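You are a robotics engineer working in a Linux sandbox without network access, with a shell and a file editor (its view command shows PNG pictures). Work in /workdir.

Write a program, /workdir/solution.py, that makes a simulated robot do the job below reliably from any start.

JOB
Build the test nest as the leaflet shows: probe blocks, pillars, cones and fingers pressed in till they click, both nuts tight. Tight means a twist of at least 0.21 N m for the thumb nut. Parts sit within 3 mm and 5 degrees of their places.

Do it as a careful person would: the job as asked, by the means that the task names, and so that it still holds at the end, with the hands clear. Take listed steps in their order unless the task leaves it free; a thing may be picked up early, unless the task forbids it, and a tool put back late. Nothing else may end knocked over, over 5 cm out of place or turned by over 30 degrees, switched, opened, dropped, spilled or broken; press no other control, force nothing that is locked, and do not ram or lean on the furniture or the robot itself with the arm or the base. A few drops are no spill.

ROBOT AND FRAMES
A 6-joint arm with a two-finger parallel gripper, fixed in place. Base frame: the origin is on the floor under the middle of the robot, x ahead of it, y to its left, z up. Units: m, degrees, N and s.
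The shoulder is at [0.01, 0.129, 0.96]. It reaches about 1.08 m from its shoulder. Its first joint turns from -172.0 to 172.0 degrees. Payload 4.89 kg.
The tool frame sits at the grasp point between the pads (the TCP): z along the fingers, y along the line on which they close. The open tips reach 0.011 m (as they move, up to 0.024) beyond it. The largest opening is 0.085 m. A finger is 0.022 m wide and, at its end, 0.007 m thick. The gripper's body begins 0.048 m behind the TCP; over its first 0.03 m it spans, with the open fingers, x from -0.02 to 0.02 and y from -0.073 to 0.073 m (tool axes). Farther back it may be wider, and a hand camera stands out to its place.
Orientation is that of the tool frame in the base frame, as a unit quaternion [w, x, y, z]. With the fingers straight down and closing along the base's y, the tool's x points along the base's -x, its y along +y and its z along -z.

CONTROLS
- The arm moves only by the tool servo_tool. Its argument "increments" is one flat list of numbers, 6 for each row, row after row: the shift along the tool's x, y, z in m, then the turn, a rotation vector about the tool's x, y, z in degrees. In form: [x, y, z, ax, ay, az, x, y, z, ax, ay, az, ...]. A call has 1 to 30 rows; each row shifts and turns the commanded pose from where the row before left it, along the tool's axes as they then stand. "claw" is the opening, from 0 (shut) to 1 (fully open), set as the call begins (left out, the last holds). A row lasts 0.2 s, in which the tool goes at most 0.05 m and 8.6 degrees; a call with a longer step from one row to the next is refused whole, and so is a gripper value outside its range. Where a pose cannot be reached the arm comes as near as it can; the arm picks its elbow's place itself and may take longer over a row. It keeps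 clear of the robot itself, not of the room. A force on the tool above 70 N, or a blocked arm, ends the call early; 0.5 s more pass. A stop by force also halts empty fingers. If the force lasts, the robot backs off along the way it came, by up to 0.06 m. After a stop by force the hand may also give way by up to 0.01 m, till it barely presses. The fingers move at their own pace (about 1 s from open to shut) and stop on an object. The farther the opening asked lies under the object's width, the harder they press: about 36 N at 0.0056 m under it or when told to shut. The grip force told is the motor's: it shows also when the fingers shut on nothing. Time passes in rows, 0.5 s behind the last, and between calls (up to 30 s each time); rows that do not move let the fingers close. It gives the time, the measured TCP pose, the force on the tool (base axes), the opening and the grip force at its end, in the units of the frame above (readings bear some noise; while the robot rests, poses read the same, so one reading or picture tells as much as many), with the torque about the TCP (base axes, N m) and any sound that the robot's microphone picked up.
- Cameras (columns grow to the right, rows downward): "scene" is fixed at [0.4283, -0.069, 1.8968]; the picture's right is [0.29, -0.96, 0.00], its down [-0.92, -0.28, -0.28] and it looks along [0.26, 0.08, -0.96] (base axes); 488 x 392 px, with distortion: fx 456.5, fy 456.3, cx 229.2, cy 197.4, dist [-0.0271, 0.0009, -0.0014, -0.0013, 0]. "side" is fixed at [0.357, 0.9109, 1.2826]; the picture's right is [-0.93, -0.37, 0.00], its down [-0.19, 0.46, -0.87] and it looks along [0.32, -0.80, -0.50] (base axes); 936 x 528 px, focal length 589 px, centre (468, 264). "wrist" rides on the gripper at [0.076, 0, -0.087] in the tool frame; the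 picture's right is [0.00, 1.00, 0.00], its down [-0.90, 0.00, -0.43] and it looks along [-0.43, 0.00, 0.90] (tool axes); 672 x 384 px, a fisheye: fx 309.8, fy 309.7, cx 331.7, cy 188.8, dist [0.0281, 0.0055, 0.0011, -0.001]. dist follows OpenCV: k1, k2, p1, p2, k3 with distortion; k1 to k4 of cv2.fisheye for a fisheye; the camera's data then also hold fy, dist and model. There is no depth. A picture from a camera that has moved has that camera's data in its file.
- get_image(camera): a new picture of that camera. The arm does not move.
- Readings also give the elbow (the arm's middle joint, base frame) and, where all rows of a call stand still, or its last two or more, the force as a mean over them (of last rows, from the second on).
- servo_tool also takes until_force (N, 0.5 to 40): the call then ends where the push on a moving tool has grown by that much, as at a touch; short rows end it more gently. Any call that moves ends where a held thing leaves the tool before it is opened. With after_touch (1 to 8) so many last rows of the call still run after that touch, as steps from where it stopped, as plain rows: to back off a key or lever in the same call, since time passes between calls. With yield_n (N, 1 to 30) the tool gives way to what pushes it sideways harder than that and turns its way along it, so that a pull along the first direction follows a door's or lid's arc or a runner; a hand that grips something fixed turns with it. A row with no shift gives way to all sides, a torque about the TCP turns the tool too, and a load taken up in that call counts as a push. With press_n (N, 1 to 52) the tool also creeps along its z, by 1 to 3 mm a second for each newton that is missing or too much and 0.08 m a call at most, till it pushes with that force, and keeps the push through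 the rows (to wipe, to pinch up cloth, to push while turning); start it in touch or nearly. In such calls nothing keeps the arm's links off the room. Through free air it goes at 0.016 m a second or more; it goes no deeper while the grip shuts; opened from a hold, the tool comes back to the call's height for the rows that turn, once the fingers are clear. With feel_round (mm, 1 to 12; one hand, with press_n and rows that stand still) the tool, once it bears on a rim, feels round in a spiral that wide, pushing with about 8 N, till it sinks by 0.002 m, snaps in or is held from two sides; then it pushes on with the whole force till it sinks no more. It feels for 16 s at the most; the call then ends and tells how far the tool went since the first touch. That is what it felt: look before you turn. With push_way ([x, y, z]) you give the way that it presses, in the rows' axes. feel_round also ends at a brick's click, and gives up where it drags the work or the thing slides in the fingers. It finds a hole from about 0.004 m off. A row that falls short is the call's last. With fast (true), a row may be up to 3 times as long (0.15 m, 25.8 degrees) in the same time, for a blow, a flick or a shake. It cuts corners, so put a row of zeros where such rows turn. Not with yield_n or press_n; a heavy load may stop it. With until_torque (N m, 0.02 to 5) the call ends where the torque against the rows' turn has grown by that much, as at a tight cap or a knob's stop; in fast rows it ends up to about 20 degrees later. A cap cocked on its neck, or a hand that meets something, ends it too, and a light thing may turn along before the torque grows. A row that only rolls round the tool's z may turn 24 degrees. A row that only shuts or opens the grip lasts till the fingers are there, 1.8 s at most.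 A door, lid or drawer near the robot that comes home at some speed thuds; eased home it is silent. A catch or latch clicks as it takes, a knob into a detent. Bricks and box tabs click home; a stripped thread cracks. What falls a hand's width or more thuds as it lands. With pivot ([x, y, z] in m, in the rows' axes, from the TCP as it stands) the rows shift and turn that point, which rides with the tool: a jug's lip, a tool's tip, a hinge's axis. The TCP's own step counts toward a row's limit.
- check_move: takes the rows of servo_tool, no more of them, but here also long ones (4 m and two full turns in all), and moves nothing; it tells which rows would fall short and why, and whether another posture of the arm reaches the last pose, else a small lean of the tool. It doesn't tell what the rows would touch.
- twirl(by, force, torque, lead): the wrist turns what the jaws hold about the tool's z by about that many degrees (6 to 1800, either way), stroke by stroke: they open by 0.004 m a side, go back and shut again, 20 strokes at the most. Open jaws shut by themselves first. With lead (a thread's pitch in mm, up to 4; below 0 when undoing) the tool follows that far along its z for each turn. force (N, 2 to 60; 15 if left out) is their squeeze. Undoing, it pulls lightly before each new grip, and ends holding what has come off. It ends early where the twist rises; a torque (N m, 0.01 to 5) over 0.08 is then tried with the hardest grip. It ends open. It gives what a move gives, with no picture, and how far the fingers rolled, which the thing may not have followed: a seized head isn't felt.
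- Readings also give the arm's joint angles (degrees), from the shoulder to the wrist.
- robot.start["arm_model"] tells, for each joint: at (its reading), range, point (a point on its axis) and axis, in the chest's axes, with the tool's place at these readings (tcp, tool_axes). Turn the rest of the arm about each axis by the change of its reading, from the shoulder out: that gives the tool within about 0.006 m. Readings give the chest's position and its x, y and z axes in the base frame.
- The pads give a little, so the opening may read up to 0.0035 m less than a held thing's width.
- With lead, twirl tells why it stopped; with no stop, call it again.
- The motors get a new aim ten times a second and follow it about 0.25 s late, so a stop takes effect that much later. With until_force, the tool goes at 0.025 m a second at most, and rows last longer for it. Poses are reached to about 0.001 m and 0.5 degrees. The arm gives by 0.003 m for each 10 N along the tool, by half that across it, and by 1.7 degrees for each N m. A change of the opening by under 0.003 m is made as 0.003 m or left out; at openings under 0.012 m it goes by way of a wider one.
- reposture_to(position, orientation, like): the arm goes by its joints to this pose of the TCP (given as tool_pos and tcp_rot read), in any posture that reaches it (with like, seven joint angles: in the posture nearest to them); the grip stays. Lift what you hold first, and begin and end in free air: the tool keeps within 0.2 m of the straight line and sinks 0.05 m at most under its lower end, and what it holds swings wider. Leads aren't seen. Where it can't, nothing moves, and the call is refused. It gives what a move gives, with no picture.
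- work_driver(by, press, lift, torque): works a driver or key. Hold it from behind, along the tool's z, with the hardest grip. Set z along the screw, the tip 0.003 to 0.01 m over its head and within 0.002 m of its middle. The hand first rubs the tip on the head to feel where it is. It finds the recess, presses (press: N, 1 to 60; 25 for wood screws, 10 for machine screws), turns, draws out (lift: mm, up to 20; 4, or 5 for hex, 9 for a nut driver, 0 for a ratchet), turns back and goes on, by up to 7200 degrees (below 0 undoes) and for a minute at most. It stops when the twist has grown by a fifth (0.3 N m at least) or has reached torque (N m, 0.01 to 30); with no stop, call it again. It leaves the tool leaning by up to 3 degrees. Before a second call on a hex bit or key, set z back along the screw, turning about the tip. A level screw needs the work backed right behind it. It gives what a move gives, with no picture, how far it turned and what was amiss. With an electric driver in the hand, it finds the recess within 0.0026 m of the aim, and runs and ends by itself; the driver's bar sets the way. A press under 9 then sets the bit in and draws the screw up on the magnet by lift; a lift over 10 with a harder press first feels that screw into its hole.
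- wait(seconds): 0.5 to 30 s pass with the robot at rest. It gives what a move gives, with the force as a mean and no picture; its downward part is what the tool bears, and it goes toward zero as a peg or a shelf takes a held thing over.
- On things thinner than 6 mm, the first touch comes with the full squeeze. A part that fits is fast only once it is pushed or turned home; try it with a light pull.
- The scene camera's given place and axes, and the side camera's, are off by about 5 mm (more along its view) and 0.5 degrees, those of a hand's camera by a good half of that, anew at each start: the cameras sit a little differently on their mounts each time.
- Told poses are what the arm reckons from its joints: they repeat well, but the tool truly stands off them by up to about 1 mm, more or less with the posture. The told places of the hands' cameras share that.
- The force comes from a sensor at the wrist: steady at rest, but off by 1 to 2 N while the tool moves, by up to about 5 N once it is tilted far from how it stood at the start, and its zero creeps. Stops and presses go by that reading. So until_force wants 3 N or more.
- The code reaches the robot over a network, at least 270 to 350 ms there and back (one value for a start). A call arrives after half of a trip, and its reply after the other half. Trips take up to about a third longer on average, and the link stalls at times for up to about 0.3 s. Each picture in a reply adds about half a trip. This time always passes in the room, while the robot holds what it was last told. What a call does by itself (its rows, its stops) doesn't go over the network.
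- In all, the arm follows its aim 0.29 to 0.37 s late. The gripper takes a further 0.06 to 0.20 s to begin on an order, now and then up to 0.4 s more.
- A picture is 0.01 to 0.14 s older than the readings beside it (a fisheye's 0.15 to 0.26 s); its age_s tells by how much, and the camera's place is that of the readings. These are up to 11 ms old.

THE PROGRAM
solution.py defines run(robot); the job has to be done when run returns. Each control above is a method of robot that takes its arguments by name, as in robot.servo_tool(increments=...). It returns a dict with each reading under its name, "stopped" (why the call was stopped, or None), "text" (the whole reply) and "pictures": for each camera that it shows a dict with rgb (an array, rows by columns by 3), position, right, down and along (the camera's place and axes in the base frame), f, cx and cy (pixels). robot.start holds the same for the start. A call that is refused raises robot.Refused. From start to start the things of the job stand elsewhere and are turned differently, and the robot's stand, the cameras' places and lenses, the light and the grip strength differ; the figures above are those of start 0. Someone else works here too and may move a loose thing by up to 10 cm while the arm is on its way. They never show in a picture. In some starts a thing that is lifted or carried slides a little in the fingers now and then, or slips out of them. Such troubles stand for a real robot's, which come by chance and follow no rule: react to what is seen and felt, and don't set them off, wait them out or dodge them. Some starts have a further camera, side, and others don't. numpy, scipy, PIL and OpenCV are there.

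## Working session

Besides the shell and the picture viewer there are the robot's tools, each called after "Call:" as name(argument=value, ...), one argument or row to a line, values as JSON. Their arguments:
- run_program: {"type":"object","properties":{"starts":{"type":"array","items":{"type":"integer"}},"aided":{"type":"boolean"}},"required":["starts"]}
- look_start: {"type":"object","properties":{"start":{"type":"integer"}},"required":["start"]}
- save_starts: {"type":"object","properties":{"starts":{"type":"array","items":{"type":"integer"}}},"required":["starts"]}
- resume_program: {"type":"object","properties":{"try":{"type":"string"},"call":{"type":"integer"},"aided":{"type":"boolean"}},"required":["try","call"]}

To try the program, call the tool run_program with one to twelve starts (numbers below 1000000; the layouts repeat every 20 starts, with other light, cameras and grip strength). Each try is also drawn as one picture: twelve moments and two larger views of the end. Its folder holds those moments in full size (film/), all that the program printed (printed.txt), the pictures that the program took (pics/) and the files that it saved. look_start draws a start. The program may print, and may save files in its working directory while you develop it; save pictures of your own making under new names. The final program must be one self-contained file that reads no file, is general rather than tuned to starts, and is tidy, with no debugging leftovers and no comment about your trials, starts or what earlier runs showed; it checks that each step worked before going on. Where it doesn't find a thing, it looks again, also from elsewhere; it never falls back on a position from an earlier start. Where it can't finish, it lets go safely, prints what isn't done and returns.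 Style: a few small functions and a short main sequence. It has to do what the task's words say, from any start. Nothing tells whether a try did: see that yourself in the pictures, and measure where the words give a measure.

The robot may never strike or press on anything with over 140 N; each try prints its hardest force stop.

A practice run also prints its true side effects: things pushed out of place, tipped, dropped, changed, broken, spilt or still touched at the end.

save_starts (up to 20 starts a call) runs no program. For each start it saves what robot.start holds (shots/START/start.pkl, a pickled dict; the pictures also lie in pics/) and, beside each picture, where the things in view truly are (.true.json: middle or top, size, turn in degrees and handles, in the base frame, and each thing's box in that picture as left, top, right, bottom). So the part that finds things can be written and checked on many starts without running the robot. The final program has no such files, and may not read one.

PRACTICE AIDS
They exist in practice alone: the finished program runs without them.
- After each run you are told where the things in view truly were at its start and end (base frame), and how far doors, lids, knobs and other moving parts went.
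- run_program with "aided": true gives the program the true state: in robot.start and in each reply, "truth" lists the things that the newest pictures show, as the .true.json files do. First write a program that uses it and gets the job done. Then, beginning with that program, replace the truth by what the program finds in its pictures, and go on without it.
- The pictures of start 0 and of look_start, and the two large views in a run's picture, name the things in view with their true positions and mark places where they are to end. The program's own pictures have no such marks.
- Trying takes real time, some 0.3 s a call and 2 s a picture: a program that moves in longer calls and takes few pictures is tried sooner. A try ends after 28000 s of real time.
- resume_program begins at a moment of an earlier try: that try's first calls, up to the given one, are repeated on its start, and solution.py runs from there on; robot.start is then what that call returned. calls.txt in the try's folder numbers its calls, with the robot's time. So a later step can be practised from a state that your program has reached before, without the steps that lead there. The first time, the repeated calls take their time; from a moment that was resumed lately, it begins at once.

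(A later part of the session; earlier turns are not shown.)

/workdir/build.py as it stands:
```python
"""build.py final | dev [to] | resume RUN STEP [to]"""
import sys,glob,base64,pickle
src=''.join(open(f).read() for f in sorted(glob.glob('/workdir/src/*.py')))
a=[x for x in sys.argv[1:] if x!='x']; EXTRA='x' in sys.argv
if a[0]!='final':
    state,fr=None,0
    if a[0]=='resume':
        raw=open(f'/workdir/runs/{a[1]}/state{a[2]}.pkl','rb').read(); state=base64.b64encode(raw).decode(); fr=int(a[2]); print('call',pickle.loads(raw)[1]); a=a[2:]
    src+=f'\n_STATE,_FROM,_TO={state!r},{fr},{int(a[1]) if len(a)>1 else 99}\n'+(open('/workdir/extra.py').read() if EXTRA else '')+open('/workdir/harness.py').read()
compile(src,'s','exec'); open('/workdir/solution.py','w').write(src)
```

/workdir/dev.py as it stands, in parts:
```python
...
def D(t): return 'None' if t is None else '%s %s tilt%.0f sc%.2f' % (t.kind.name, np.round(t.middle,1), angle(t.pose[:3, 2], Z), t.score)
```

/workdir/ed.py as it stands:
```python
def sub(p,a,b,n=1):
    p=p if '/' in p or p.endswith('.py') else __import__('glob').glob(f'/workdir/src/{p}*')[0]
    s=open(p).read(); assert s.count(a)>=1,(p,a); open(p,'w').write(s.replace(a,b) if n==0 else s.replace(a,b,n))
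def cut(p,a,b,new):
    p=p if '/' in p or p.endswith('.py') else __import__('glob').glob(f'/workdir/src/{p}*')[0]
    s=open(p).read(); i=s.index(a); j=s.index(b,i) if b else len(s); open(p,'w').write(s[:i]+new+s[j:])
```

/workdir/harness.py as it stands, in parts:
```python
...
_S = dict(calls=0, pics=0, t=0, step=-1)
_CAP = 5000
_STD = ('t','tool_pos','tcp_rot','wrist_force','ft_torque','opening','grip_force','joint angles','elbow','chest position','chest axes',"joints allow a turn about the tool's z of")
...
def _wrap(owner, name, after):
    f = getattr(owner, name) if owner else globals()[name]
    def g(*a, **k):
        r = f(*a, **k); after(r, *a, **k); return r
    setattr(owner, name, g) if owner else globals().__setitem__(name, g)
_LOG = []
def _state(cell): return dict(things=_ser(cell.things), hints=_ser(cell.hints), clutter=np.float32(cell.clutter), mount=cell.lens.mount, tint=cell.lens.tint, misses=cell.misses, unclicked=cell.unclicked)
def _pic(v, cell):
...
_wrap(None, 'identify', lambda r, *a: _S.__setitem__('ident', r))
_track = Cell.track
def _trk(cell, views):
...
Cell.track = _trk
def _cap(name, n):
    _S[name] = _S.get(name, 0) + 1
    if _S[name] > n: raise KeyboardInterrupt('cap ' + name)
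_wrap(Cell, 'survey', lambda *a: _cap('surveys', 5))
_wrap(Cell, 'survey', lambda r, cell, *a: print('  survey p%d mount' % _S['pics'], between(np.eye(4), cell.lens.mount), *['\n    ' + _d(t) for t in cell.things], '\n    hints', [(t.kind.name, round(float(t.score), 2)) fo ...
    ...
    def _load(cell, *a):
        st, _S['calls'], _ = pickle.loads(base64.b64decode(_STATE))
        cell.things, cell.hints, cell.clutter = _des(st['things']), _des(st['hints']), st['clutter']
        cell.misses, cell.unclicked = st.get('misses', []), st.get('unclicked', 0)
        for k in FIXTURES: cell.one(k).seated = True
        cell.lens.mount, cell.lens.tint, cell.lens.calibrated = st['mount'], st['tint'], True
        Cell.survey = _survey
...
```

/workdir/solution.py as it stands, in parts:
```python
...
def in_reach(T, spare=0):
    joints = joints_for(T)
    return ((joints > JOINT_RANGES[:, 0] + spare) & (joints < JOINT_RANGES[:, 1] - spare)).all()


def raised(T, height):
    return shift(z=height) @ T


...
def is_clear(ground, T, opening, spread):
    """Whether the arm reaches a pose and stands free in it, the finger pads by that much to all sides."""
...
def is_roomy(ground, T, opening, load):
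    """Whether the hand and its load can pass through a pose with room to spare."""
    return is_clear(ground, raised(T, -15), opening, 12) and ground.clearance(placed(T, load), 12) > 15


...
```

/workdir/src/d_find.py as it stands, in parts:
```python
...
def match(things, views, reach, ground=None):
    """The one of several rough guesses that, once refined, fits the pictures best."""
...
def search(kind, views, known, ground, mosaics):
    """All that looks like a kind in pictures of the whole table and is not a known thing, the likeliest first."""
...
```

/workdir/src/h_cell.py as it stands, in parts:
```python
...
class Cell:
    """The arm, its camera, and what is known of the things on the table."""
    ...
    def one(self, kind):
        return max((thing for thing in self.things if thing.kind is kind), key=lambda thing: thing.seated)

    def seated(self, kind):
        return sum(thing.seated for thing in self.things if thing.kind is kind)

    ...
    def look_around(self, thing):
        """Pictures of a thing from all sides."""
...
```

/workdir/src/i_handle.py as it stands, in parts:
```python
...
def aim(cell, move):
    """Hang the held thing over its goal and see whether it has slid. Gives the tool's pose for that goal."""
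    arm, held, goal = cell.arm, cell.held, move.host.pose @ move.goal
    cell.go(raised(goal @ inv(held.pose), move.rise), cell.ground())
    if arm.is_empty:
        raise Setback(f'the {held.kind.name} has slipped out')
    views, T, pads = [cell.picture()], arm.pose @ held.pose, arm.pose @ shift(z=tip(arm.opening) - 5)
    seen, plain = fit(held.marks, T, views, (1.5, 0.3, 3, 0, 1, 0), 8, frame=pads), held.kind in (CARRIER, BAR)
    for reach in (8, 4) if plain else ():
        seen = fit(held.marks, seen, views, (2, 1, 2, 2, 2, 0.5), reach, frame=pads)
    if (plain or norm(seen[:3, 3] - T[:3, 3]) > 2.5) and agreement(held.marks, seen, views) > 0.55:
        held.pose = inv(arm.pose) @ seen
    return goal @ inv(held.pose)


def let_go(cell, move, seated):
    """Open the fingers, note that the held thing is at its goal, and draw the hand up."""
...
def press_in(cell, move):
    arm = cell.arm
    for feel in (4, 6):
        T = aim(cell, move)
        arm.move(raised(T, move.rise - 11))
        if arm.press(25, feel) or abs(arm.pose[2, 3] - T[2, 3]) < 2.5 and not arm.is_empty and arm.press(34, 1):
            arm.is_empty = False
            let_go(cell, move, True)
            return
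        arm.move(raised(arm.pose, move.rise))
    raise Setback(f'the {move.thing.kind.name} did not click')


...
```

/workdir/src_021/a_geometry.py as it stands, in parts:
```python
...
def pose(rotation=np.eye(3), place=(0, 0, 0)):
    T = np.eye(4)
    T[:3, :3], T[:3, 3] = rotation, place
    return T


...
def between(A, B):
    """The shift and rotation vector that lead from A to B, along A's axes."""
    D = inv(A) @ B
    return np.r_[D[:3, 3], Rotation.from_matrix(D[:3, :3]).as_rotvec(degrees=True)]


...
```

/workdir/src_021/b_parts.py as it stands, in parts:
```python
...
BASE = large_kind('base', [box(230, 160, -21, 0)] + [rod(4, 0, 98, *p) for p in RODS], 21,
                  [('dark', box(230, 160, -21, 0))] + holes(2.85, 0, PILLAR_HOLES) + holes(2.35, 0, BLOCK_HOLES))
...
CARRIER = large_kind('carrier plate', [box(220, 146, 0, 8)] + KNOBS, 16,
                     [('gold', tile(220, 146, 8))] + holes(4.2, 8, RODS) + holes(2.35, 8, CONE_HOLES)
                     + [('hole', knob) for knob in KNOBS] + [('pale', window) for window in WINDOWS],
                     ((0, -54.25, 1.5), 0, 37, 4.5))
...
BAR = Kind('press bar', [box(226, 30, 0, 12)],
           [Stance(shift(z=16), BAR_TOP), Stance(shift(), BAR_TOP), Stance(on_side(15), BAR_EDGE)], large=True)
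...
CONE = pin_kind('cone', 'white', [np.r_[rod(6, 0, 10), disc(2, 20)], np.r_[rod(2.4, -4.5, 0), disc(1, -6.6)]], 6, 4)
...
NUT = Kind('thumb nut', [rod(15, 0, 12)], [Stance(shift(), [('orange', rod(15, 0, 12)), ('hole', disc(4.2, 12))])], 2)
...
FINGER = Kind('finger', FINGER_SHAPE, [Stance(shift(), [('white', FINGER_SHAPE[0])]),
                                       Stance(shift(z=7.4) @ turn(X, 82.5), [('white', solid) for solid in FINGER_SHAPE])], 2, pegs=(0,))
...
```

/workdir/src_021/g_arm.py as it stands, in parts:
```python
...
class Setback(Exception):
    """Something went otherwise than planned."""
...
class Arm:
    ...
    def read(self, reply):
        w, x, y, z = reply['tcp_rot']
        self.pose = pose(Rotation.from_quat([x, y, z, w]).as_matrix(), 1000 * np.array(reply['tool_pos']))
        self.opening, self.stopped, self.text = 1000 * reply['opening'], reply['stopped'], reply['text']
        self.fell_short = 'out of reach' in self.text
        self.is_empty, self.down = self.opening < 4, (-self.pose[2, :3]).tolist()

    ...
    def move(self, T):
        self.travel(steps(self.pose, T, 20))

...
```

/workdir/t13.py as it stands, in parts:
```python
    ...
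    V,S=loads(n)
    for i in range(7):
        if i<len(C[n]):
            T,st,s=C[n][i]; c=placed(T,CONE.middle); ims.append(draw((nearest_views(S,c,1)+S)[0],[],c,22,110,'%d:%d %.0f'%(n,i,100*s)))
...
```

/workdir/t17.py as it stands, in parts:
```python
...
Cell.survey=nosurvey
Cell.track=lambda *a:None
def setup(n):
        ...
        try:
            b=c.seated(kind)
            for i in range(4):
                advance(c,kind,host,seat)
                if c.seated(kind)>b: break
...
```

```bash
cd /workdir && grep -n "'by'" runs/021_start92/out.txt | cut -c1-330 | head -14; grep -h "'by'" runs/021_start91/out.txt | cut -c1-300 | head -6
```

```text
835:   - c820 t1911 n0 {'by': 1800, 'force': 20, 'torque': 0.3, 'lead': np.float64(1.25)} p[713.3 152.2 894.2] F[-1.2, 0.5, -0.6] M[-0.04, -0.17, 0.0] o0.0 the grip shut on nothing mean force: [-0.93, 0.41, -0.64] | fingers rolled: 310.0 | strokes: 3 | stopped: the grip shut on nothing
837:   - c822 t1915 n0 {'by': 1800, 'force': 20, 'torque': 0.3, 'lead': np.float64(1.25)} p[713.8 152.3 892.3] F[-1.0, 0.3, -0.1] M[0.02, -0.13, 0.01] o0.0 the jaws are shut, and hold nothing mean force: [-0.91, 0.38, 0.0] | fingers rolled: 0.0 | strokes: 0 | stopped: the jaws are shut, and hold nothing
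839:   - c824 t1919 n0 {'by': 1800, 'force': 20, 'torque': 0.3, 'lead': np.float64(1.25)} p[713.9 152.3 892.3] F[-0.4, 0.4, -0.6] M[-0.04, -0.05, 0.0] o0.0 the jaws are shut, and hold nothing mean force: [-0.42, 0.46, -0.63] | fingers rolled: 0.0 | strokes: 0 | stopped: the jaws are shut, and hold nothing
841:   - c826 t1941 n0 {'by': 1800, 'force': 20, 'torque': 0.3, 'lead': np.float64(1.25)} p[713.  152.5 889.9] F[-0.4, 0.6, -0.5] M[-0.05, -0.06, 0.01] o0.0 the grip shut on nothing mean force: [-0.34, 0.54, -0.41] | fingers rolled: 180.0 | strokes: 2 | stopped: the grip shut on nothing
843:   - c828 t1945 n0 {'by': 1800, 'force': 20, 'torque': 0.3, 'lead': np.float64(1.25)} p[712.9 152.5 885. ] F[-0.6, 0.2, 0.3] M[-0.01, -0.08, 0.01] o0.0 the jaws are shut, and hold nothing mean force: [-0.73, 0.27, 1.0] | fingers rolled: 0.0 | strokes: 0 | stopped: the jaws are shut, and hold nothing
845:   - c830 t1949 n0 {'by': 1800, 'force': 20, 'torque': 0.3, 'lead': np.float64(1.25)} p[713.1 152.7 884.9] F[-1.0, 0.3, 0.5] M[-0.02, -0.12, 0.0] o0.0 the jaws are shut, and hold nothing mean force: [-0.83, 0.32, 0.52] | fingers rolled: 0.0 | strokes: 0 | stopped: the jaws are shut, and hold nothing
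847:   - c832 t1953 n0 {'by': 1800, 'force': 20, 'torque': 0.3, 'lead': np.float64(1.25)} p[713.1 152.7 884.9] F[-0.7, 0.4, 0.4] M[-0.07, -0.09, 0.01] o0.0 the jaws are shut, and hold nothing mean force: [-0.62, 0.32, 0.54] | fingers rolled: 0.0 | strokes: 0 | stopped: the jaws are shut, and hold nothing
849:   - c834 t1957 n0 {'by': 1800, 'force': 20, 'torque': 0.3, 'lead': np.float64(1.25)} p[713.1 152.7 884.9] F[-0.8, 0.4, 0.6] M[-0.02, -0.1, 0.01] o0.0 the jaws are shut, and hold nothing mean force: [-0.75, 0.5, 0.55] | fingers rolled: 0.0 | strokes: 0 | stopped: the jaws are shut, and hold nothing
967:   - c945 t2190 n0 {'by': 1800, 'force': 20, 'torque': 0.3, 'lead': np.float64(1.25)} p[707.4 168.  876.1] F[-1.1, 0.4, -0.8] M[-0.01, -0.23, 0.01] o7.7 the grip shut on nothing mean force: [-1.06, 0.4, -0.45] | heard: thud | fingers rolled: 38.0 | strokes: 1 | stopped: the grip shut on nothing
969:   - c947 t2256 n0 {'by': 1800, 'force': 20, 'torque': 0.3, 'lead': np.float64(1.25)} p[708.9 158.5 876.7] F[-1.0, 0.5, -0.7] M[-0.04, -0.13, 0.0] o34.1  mean force: [-1.05, 0.56, -0.67] | fingers rolled: 620.0 | strokes: 7
971:   - c949 t2294 n0 {'by': 1800, 'force': 20, 'torque': 0.3, 'lead': np.float64(1.25)} p[708.7 158.4 874.8] F[-1.0, 0.5, -1.5] M[-0.06, -0.13, 0.0] o13.9 it turns too hard, or the strokes slip, at about 0.19 N m mean force: [-0.94, 0.46, -1.31] | fingers rolled: 218.0 | strokes: 4 | stopped: it turns too hard, or the strokes 
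973:   - c951 t2355 n0 {'by': 1800, 'force': 20, 'torque': 0.3, 'lead': np.float64(1.25)} p[708.8 158.1 875.6] F[-1.0, 0.7, -0.6] M[-0.07, -0.12, 0.0] o13.9 it turns too hard, or the strokes slip, at about 0.14 N m mean force: [-0.95, 0.7, -0.62] | fingers rolled: 473.0 | strokes: 8 | stopped: it turns too hard, or the strokes s
975:   - c953 t2406 n0 {'by': 1800, 'force': 20, 'torque': 0.3, 'lead': np.float64(1.25)} p[708.2 159.1 872.7] F[-1.3, 0.6, -0.8] M[-0.07, -0.17, 0.0] o13.9 it turns too hard, or the strokes slip, at about 0.18 N m mean force: [-1.31, 0.72, -0.81] | fingers rolled: 348.0 | strokes: 7 | stopped: it turns too hard, or the strokes 
977:   - c955 t2478 n0 {'by': 1800, 'force': 20, 'torque': 0.3, 'lead': np.float64(1.25)} p[708.7 158.1 871.6] F[-0.9, 0.9, -0.7] M[-0.11, -0.12, 0.01] o13.9 it turns too hard, or the strokes slip, at about 0.13 N m mean force: [-0.95, 0.7, -0.7] | fingers rolled: 472.0 | strokes: 10 | stopped: it turns too hard, or the strokes 
   - c644 t1565 n0 {'by': 1800, 'force': 20, 'torque': 0.3, 'lead': np.float64(1.25)} p[804.6  28.9 877.4] F[0.3, -0.5, 0.8] M[0.04, 0.07, -0.01] o44.9  mean force: [0.11, -0.58, 0.68] | fingers rolled: 1070.0 | strokes: 7
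   - c646 t1628 n0 {'by': 1800, 'force': 20, 'torque': 0.3, 'lead': np.float64(1.25)} p[804.2  28.3 872.3] F[0.1, 0.0, 1.0] M[-0.02, 0.03, -0.01] o44.9  mean force: [-0.06, -0.27, 0.78] | fingers rolled: 900.0 | strokes: 6
   - c648 t1669 n0 {'by': 1800, 'force': 20, 'torque': 0.3, 'lead': np.float64(1.25)} p[804.3  28.6 871.8] F[-0.8, -0.7, 0.2] M[0.06, -0.07, 0.0] o44.9 the twist at the wrist rose to the torque asked for mean force: [-0.84, -0.2, 0.15] | fingers rolled: 285.0 | strokes: 4 | stopped: the twist at the
   - c684 t1814 n0 {'by': 1800, 'force': 20, 'torque': 0.3, 'lead': np.float64(1.25)} p[ 803.8 -167.2  875.1] F[-0.7, 0.9, 0.0] M[-0.16, -0.08, -0.01] o41.7  mean force: [-0.65, 0.6, 0.07] | fingers rolled: 1100.0 | strokes: 7
   - c686 t1878 n0 {'by': 1800, 'force': 20, 'torque': 0.3, 'lead': np.float64(1.25)} p[ 803.2 -167.4  872.1] F[0.2, 0.0, -0.3] M[-0.03, 0.07, -0.02] o41.7  mean force: [0.78, 0.22, -0.35] | fingers rolled: 900.0 | strokes: 6
   - c688 t1914 n0 {'by': 1800, 'force': 20, 'torque': 0.3, 'lead': np.float64(1.25)} p[ 804.  -167.6  871.4] F[-0.3, 0.4, -0.5] M[-0.08, -0.04, -0.02] o41.7 the twist at the wrist rose to the torque asked for mean force: [-0.36, 0.31, -0.32] | fingers rolled: 204.0 | strokes: 4 | stopped: the twist
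```

```bash
cd /workdir && python - <<'EOF'
from ed import *
sub('i_',"""        if arm.is_empty:
            raise Setback('the thumb nut has slipped out')
        travel""","""        if arm.opening < move.grasp.width - 2:
            let_go(cell, move, False)
            raise Setback('the thumb nut has left the fingers')
        travel""")
sub('i_',"""    for feel in (4, 6):
        if arm.pose[2, 3] - T[2, 3] > 9 + 1.5 * (feel > 4) and not arm.is_empty:
""","""    for too_high, feel in ((9, 4), (10.5, 6)):
        if arm.pose[2, 3] - T[2, 3] > too_high and not arm.is_empty:
""")
sub('t17.py',"Cell.track=lambda *a:None","Cell.track_holder=lambda *a:None")
sub('t17.py',"            b=c.seated(kind)\n","            b=c.seated(kind)\n            if kind in (CARRIER,BAR,NUT,FINGER): print('v%d'%len(c.look_around(c.one(CARRIER) if c.seated(CARRIER) else c.one(BASE))),end=' ')\n")
sub('harness.py',", unclicked=cell.unclicked","")
sub('harness.py',"cell.misses, cell.unclicked = st.get('misses', []), st.get('unclicked', 0)","cell.misses = st.get('misses', [])")
cut('harness.py',"_track = Cell.track","def _cap(","""_slid = Cell.slid
def _sl(cell, host, T):
    print('  track', host.kind.name, between(host.pose, T)); _slid(cell, host, T)
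Cell.slid = _sl
_wrap(None, 'match', lambda r, *a: _S.__setitem__('match', r))
_wrap(Cell, 'track_nest', lambda r, cell: print('  nest p%d' % _S['pics'], between(cell.one(BASE).pose, _S['match'].pose)[[0, 1, 5]], 'sc%.2f' % _S['match'].score))
""")
sub('harness.py',"_CAP = 5000","_CAP = 7000")
sub('harness.py',"_cap('surveys', 5)","_cap('surveys', 7)")
EOF
export OMP_NUM_THREADS=1; (timeout 570 python t17.py 0 1 2 3 4 5 6 7 8 9 > o0.txt 2>&1 &  timeout 570 python t17.py 10 11 12 13 14 15 16 17 18 19 > o1.txt 2>&1; wait); cat o0.txt o1.txt
```

```text
0: scan 18 cal 8 v8 v8 v8 v8 v8 v8 t2024 moves41 pics205 cpu105s
1: scan 18 cal 8 v8 v8 v8 v8 v8 v8 t1827 moves35 pics185 cpu73s
2: scan 18 cal 8 v8 [cone: loop @[]] v8 v8 v8 v8 v8 t1901 moves38 pics194 cpu80s
3: scan 18 cal 8 v8 v8 v8 v8 v8 v8 t1870 moves37 pics191 cpu80s
4: scan 18 cal 8 v8 v8 v8 v8 v8 v8 t1698 moves32 pics176 cpu67s
5: scan 18 cal 8 v8 [cone: loop @[]] v8 v8 v8 v8 v8 t1868 moves37 pics191 cpu80s
6: scan 18 cal 8 v8 v8 v8 v8 v8 v8 t1797 moves35 pics185 cpu76s
10: scan 18 cal 8 v8 v8 v8 v8 v8 v8 t1821 moves35 pics187 cpu81s
11: scan 18 cal 8 v8 v8 v8 t1881 moves39 pics173 cpu85s
12: scan 18 cal 8 v8 v8 v8 v8 v8 v8 t1835 moves36 pics188 cpu73s
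13: scan 18 cal 8 v8 v8 v8 t1625 moves32 pics150 cpu74s
14: scan 18 cal 8 v8 v8 v8 v8 v8 v8 t1803 moves34 pics182 cpu71s
15: scan 18 cal 8 v8 v8 v8 v8 v8 v8 t1855 moves37 pics191 cpu79s
16: scan 18 cal 8 [unreach [34. 76.  8. 49. 88. 72.] ['carry_out', 'set_down', 'aim', 'go', 'travel']][unreach [34. 77.  6. 47. 91. 77.] ['carry_out', 'set_down', 'aim', 'go', 'travel']][unreach [35. 77.  5. 46. 93. 82.] ['carry_out', 'set_down', 'aim', 'go', 'travel']][unreach [35. 77.  5. 46. 96. 88.] ['carry_out', 'set_down', 'aim', 'go', 'travel']][unreach [36. 76.  7. 47. 98. 93.] ['carry_out', 'set_down', 'aim', 'go', 'travel']][unreach [ 37.  75.   9.  48. 101.  98.] ['carry_out', 'set_down', 'aim', 'go', 'travel']]v8 v8 v8 v8 v8 v8 t1888 moves37 pics191 cpu77s
```

```bash
cd /workdir && cat > t60.py <<'EOF'
import sys
src=open('t17.py').read()
exec(src.split("if __name__")[0])
_c=carry_out
def carry_out(cell,m):
    if m.thing.kind is CONE: print('  move',D(m.thing),m.finish.__name__,m.goal[:3,3],'up%.1f'%m.goal[2,2],'w%.0f worth%.2f spread%d'%(m.grasp.width,m.grasp.worth,m.grasp.spread),m.grasp.rough,flush=True)
    _c(cell,m)
STEPS=STEPS[:12]
exec("if __name__"+src.split("if __name__")[1])
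EOF
export OMP_NUM_THREADS=1; (timeout 570 python t60.py 2 5 > o0.txt 2>&1 &  timeout 570 python t17.py 7 8 9 17 18 19 > o1.txt 2>&1; wait); cat o0.txt o1.txt
```

```text
2: scan 18 cal 8 v8   move cone [622.6 379.8 746.1] tilt90 sc1.00 set_down [ 8.66 -0.    6.  ] up0.0 w27 worth0.63 spread5 False
  move cone [668.3 119.7 745.9] tilt90 sc1.00 set_down [-45.     3.66   6.  ] up0.0 w12 worth0.73 spread3 False
  move cone [631.4 102.5 746.1] tilt90 sc1.00 set_down [45.    3.66  6.  ] up0.0 w12 worth0.83 spread5 False
  move cone [701.6 260.  760.9] tilt90 sc1.00 set_down [-25. -40.   0.] up1.0 w12 worth0.07 spread5 False
[cone: loop @[]]   move cone [701.7 310.  760.9] tilt90 sc1.00 set_down [-25. -40.   0.] up1.0 w12 worth0.07 spread5 False
  move cone [666.7 285.  764.9] tilt0 sc1.00 press_in [-69.  30.   8.] up1.0 w12 worth0.54 spread5 False
  move cone [701.5 210.  760.9] tilt90 sc1.00 set_down [-25. -40.   0.] up1.0 w12 worth0.07 spread5 False
  move cone [666.7 285.  764.9] tilt0 sc1.00 press_in [ 40.  -61.5   8. ] up1.0 w12 worth0.54 spread5 False
  move cone [858.6 254.5 746.1] tilt90 sc1.00 set_down [-8.66 -0.    6.  ] up0.0 w12 worth0.81 spread5 False
  move cone [701.6 260.  760.9] tilt90 sc1.00 set_down [-25. -40.   0.] up1.0 w12 worth0.07 spread5 False
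  move cone [666.7 285.  764.9] tilt0 sc1.00 press_in [ 69. -30.   8.] up1.0 w12 worth0.54 spread5 False
t1070 moves30 pics126 cpu64s
5: scan 18 cal 8 v8   move cone [853.2 353.3 745.9] tilt90 sc1.00 set_down [-8.66 -0.    6.  ] up-0.0 w12 worth0.83 spread5 False
  move cone [801.7 183.9 745.8] tilt90 sc1.00 set_down [-41.34  -0.     6.  ] up0.0 w12 worth0.62 spread3 False
  move cone [844.  181.9 745.4] tilt90 sc1.00 set_down [41.34 -0.    6.  ] up0.0 w12 worth0.83 spread5 False
  move cone [651.1 309.6 761.2] tilt90 sc1.00 set_down [-25. -40.   0.] up1.0 w12 worth0.07 spread5 False
[cone: loop @[]]   move cone [651.1 359.6 761.2] tilt90 sc1.00 set_down [-25. -40.   0.] up1.0 w12 worth0.07 spread5 False
  move cone [616.1 334.6 765.2] tilt0 sc1.00 press_in [-69.  30.   8.] up1.0 w12 worth0.54 spread5 False
  move cone [651.  259.6 761.2] tilt90 sc1.00 set_down [-25. -40.   0.] up1.0 w12 worth0.07 spread5 False
  move cone [616.1 334.6 765.2] tilt0 sc1.00 press_in [ 40.  -61.5   8. ] up1.0 w12 worth0.54 spread5 False
  move cone [494.2 371.5 746. ] tilt90 sc1.00 set_down [-5.    3.66  6.  ] up-0.0 w12 worth0.83 spread5 False
  move cone [651.1 309.6 761.2] tilt90 sc1.00 set_down [-25. -40.   0.] up1.0 w12 worth0.07 spread5 False
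  move cone [616.1 334.6 765.2] tilt0 sc1.00 press_in [ 69. -30.   8.] up1.0 w12 worth0.54 spread5 False
t1039 moves29 pics123 cpu64s
7: scan 18 cal 8 v8 v8 v8 v8 v8 v8 t1883 moves38 pics194 cpu84s
8: scan 18 cal 8 v8 [cone: loop @[]] v8 v8 v8 v8 v8 t1909 moves38 pics194 cpu83s
9: scan 18 cal 8 v8 v8 v8 v8 v8 v8 t1856 moves36 pics188 cpu86s
17: scan 18 cal 8 v8 v8 v8 v8 v8 v8 t1946 moves39 pics197 cpu85s
18: scan 18 cal 8 v8 v8 v8 v8 v8 v8 t1866 moves36 pics188 cpu80s
19: scan 18 cal 8 v8 v8 v8 t1534 moves29 pics141 cpu58s
```

```bash
cd /workdir && cat > t61.py <<'EOF'
import glob,re,collections
S=collections.defaultdict(list)
for f in sorted(glob.glob('runs/01[5-9]*/out.txt')+glob.glob('runs/02*/out.txt')):
    L=open(f).read().split('\n'); idx=[i for i,l in enumerate(L) if l.startswith('  move')]
    for a,b in zip(idx,idx[1:]+[len(L)]):
        m=re.match(r'  move (.*?) (press_in|set_down) .*up(\S+) .*worth(\S+) .*slant(\d+)',L[a])
        if not m: continue
        body='\n'.join(L[a:b]); kind=m.group(1).split()[-1]; sl=int(m.group(5))
        if m.group(2)=='press_in':
            if 'press_n' not in body: continue
            n=body.count("'press_n': 25"); res='first' if n==1 and 'did not click' not in body and 'snap' in body else 'second' if 'snap' in body else 'fail'
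            S[kind,'press','slant' if sl>30 else 'straight'].append(res)
        elif float(m.group(3))>.9:
            if '  aim' not in body: res='pickfail'
            else:
                nxt=re.search(r'inspect p\d+ .*? -> .*?tilt(\d+)',body); res='ok' if nxt and int(nxt.group(1))<10 else 'tilt'+(nxt.group(1) if nxt else '?')
            S[kind,'stand','low' if float(m.group(4))<.25 else 'firm'].append(res)
for k in sorted(S): print(k,dict(collections.Counter(S[k])))
EOF
python t61.py
```

```text
('block', 'press', 'slant') {'first': 52, 'second': 4, 'fail': 2}
('block', 'press', 'straight') {'first': 80, 'second': 1, 'fail': 1}
('block', 'stand', 'firm') {'ok': 74, 'tilt180': 1, 'tilt90': 7, 'pickfail': 11}
('cone', 'press', 'slant') {'first': 1}
('cone', 'press', 'straight') {'first': 149, 'fail': 7, 'second': 3}
('cone', 'stand', 'firm') {'pickfail': 1}
('cone', 'stand', 'low') {'ok': 153, 'tilt90': 14, 'pickfail': 26, 'tilt87': 1, 'tilt94': 1}
('finger', 'press', 'straight') {'first': 60, 'fail': 2}
('finger', 'stand', 'firm') {'ok': 9, 'pickfail': 1}
('nut', 'stand', 'firm') {'ok': 9}
('pillar', 'press', 'slant') {'first': 105, 'fail': 9}
('pillar', 'press', 'straight') {'first': 69, 'fail': 8}
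('pillar', 'stand', 'firm') {'ok': 63, 'tilt180': 7, 'pickfail': 3}
('sleeve', 'stand', 'firm') {'ok': 6}
```

```bash
cd /workdir && cat > t62.py <<'EOF'
import glob,re,collections
for f in sorted(glob.glob('runs/01[5-9]*/out.txt')+glob.glob('runs/02*/out.txt')):
    L=open(f).read().split('\n'); idx=[i for i,l in enumerate(L) if l.startswith('  move')]
    for a,b in zip(idx,idx[1:]+[len(L)]):
        m=re.match(r'  move (.*?) (press_in) .*up(\S+) .*worth(\S+) .*slant(\d+)',L[a])
        if not m or int(m.group(5))>30: continue
        body='\n'.join(L[a:b])
        if 'press_n' in body and 'snap' not in body:
            print(f.split('/')[1],m.group(1),m.group(4),m.group(5),re.findall(r"c(\d+) .*'press_n': 25.*? p\[(.*?)\].* o(\S+)",body),re.findall(r'aim (p\d+).* T \[(.*?)\]',body)[:1],re.findall('Trying again: (.*)',body))
EOF
python t62.py
```

```text
015_start38 cone 0.54 0 [('794', '558.7  31.1 824.4', '11.5'), ('799', '560.1  32.2 823.7', '11.5'), ('804', '559.4  32.7 823. ', '11.5')] [('p205', '559.4  32.7 820.4')] ['the cone did not click.']
015_start38 cone 0.54 0 [('825', '559.7  32.6 825.3', '12.1'), ('830', '559.2  31.4 825.3', '12.1'), ('835', '559.6  31.8 825.1', '12.1')] [('p211', '559.5  32.1 819.9')] ['the cone did not click.']
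015_start38 cone 0.54 0 [('866', '559.8  31.7 825.8', '12.1'), ('871', '559.7  32.3 825.8', '12.1'), ('876', '559.3  31.6 825.7', '12.1')] [('p221', '559.2  32.6 820.2')] ['the cone did not click.']
015_start38 cone 0.54 0 [('897', '559.1  33.7 826.1', '11.5'), ('902', '558.6  31.6 826. ', '11.5'), ('907', '559.5  34.1 825.9', '11.5')] [('p227', '559.5  32.8 820.3')] ['the cone did not click.']
015_start38 cone 0.54 0 [('928', '559.8  31.6 825.8', '11.5'), ('933', '559.6  31.9 825.8', '11.5'), ('938', '558.9  32.5 825.9', '11.5')] [('p233', '559.2  32.2 820.3')] ['the cone did not click.']
015_start38 cone 0.54 0 [('1058', '559.2  33.2 826.6', '12.1'), ('1063', '558.8  31.8 826.3', '12.1'), ('1068', '559.6  31.5 826.4', '12.1')] [('p279', '559.8  32.3 820.9')] ['the cone did not click.']
015_start38 cone 0.54 0 [('1089', '560.1  33.7 825.3', '12.1'), ('1094', '560.   32.2 825.6', '12.1'), ('1099', '559.9  32.7 825.2', '12.1')] [('p285', '560.1  33.  819.9')] ['the cone did not click.']
017_start58 finger 0.79 0 [('671', '610.4 112.5 872.5', 'ne')] [('p139', '611.2 113.4 872.5')] []
017_start58 finger 0.79 0 [('689', '618.5  44.4 871.4', 'ne')] [('p142', '618.4  43.3 871.9')] []
021_start80 red block 1.00 0 [('152', '748.9  19.2 798.7', 'ne')] [('p45', '749.2  19.1 786. ')] ['the red block has slipped out.']
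021_start83 pillar 1.00 0 [('294', '691.5 163.  798.4', '14.1'), ('299', '690.7 157.2 798.1', '14.1')] [('p70', '692.1 163.4 789.2')] ['the pillar did not click.']
021_start83 pillar 1.00 0 [('325', '691.4 164.  798.8', '13.5'), ('330', '685.1 165.  798.5', '13.5')] [('p77', '691.6 163.7 789.6')] ['the pillar did not click.']
021_start83 pillar 1.00 0 [('351', '690.9 164.6 798.9', '14.1'), ('356', '685.3 164.6 798.4', '13.5')] [('p82', '691.3 164.  789.6')] ['the pillar did not click.']
021_start83 pillar 1.00 0 [('377', '691.6 163.3 799.2', '13.5'), ('382', '690.3 157.2 798.7', '13.5')] [('p87', '691.7 163.7 789.7')] ['the pillar did not click.']
021_start83 pillar 1.00 0 [('410', '692.3 162.1 798.4', '13.5'), ('415', '692.2 156.3 798.2', '13.5')] [('p94', '692.5 163.1 789. ')] ['the pillar did not click.']
021_start83 pillar 1.00 0 [('438', '692.2 163.  806.7', '13.5'), ('443', '686.9 163.6 805.4', '13.5')] [('p99', '691.7 163.7 789.3')] ['the pillar did not click.']
021_start83 pillar 1.00 0 [('464', '690.7 163.  798.8', '13.5'), ('469', '689.8 157.8 798.5', '13.5')] [('p104', '691.7 163.7 789.4')] ['the pillar did not click.']
021_start83 pillar 1.00 0 [('495', '692.4 163.1 798.9', '13.5'), ('500', '686.  165.3 798.8', '13.5')] [('p111', '692.  163.5 789.2')] ['the pillar did not click.']
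```

```bash
cd /workdir && python - <<'EOF'
from ed import *
sub('e_',"    return is_clear(ground, raised(T, -15), opening, 12) and ground","    return in_reach(T) and is_clear(ground, raised(T, -15), opening, 12) and ground")
sub('t17.py',"range(4):\n                advance","range(7):\n                advance")
EOF
export OMP_NUM_THREADS=1; (timeout 570 python t17.py 16 8 > o0.txt 2>&1 &  timeout 570 python t17.py 0 17 > o1.txt 2>&1; wait); cat o0.txt o1.txt; python build.py dev; python -m pyflakes solution.py 2>/dev/null | head
```

```text
16: scan 18 cal 8 v8 v8 v8 v8 v8 v8 t1888 moves37 pics191 cpu76s
8: scan 18 cal 8 v8 v8 v8 v8 v8 v8 t1937 moves39 pics197 cpu82s
0: scan 18 cal 8 v8 v8 v8 v8 v8 v8 t2024 moves41 pics205 cpu108s
17: scan 18 cal 8 v8 v8 v8 v8 v8 v8 t1946 moves39 pics197 cpu83s
```

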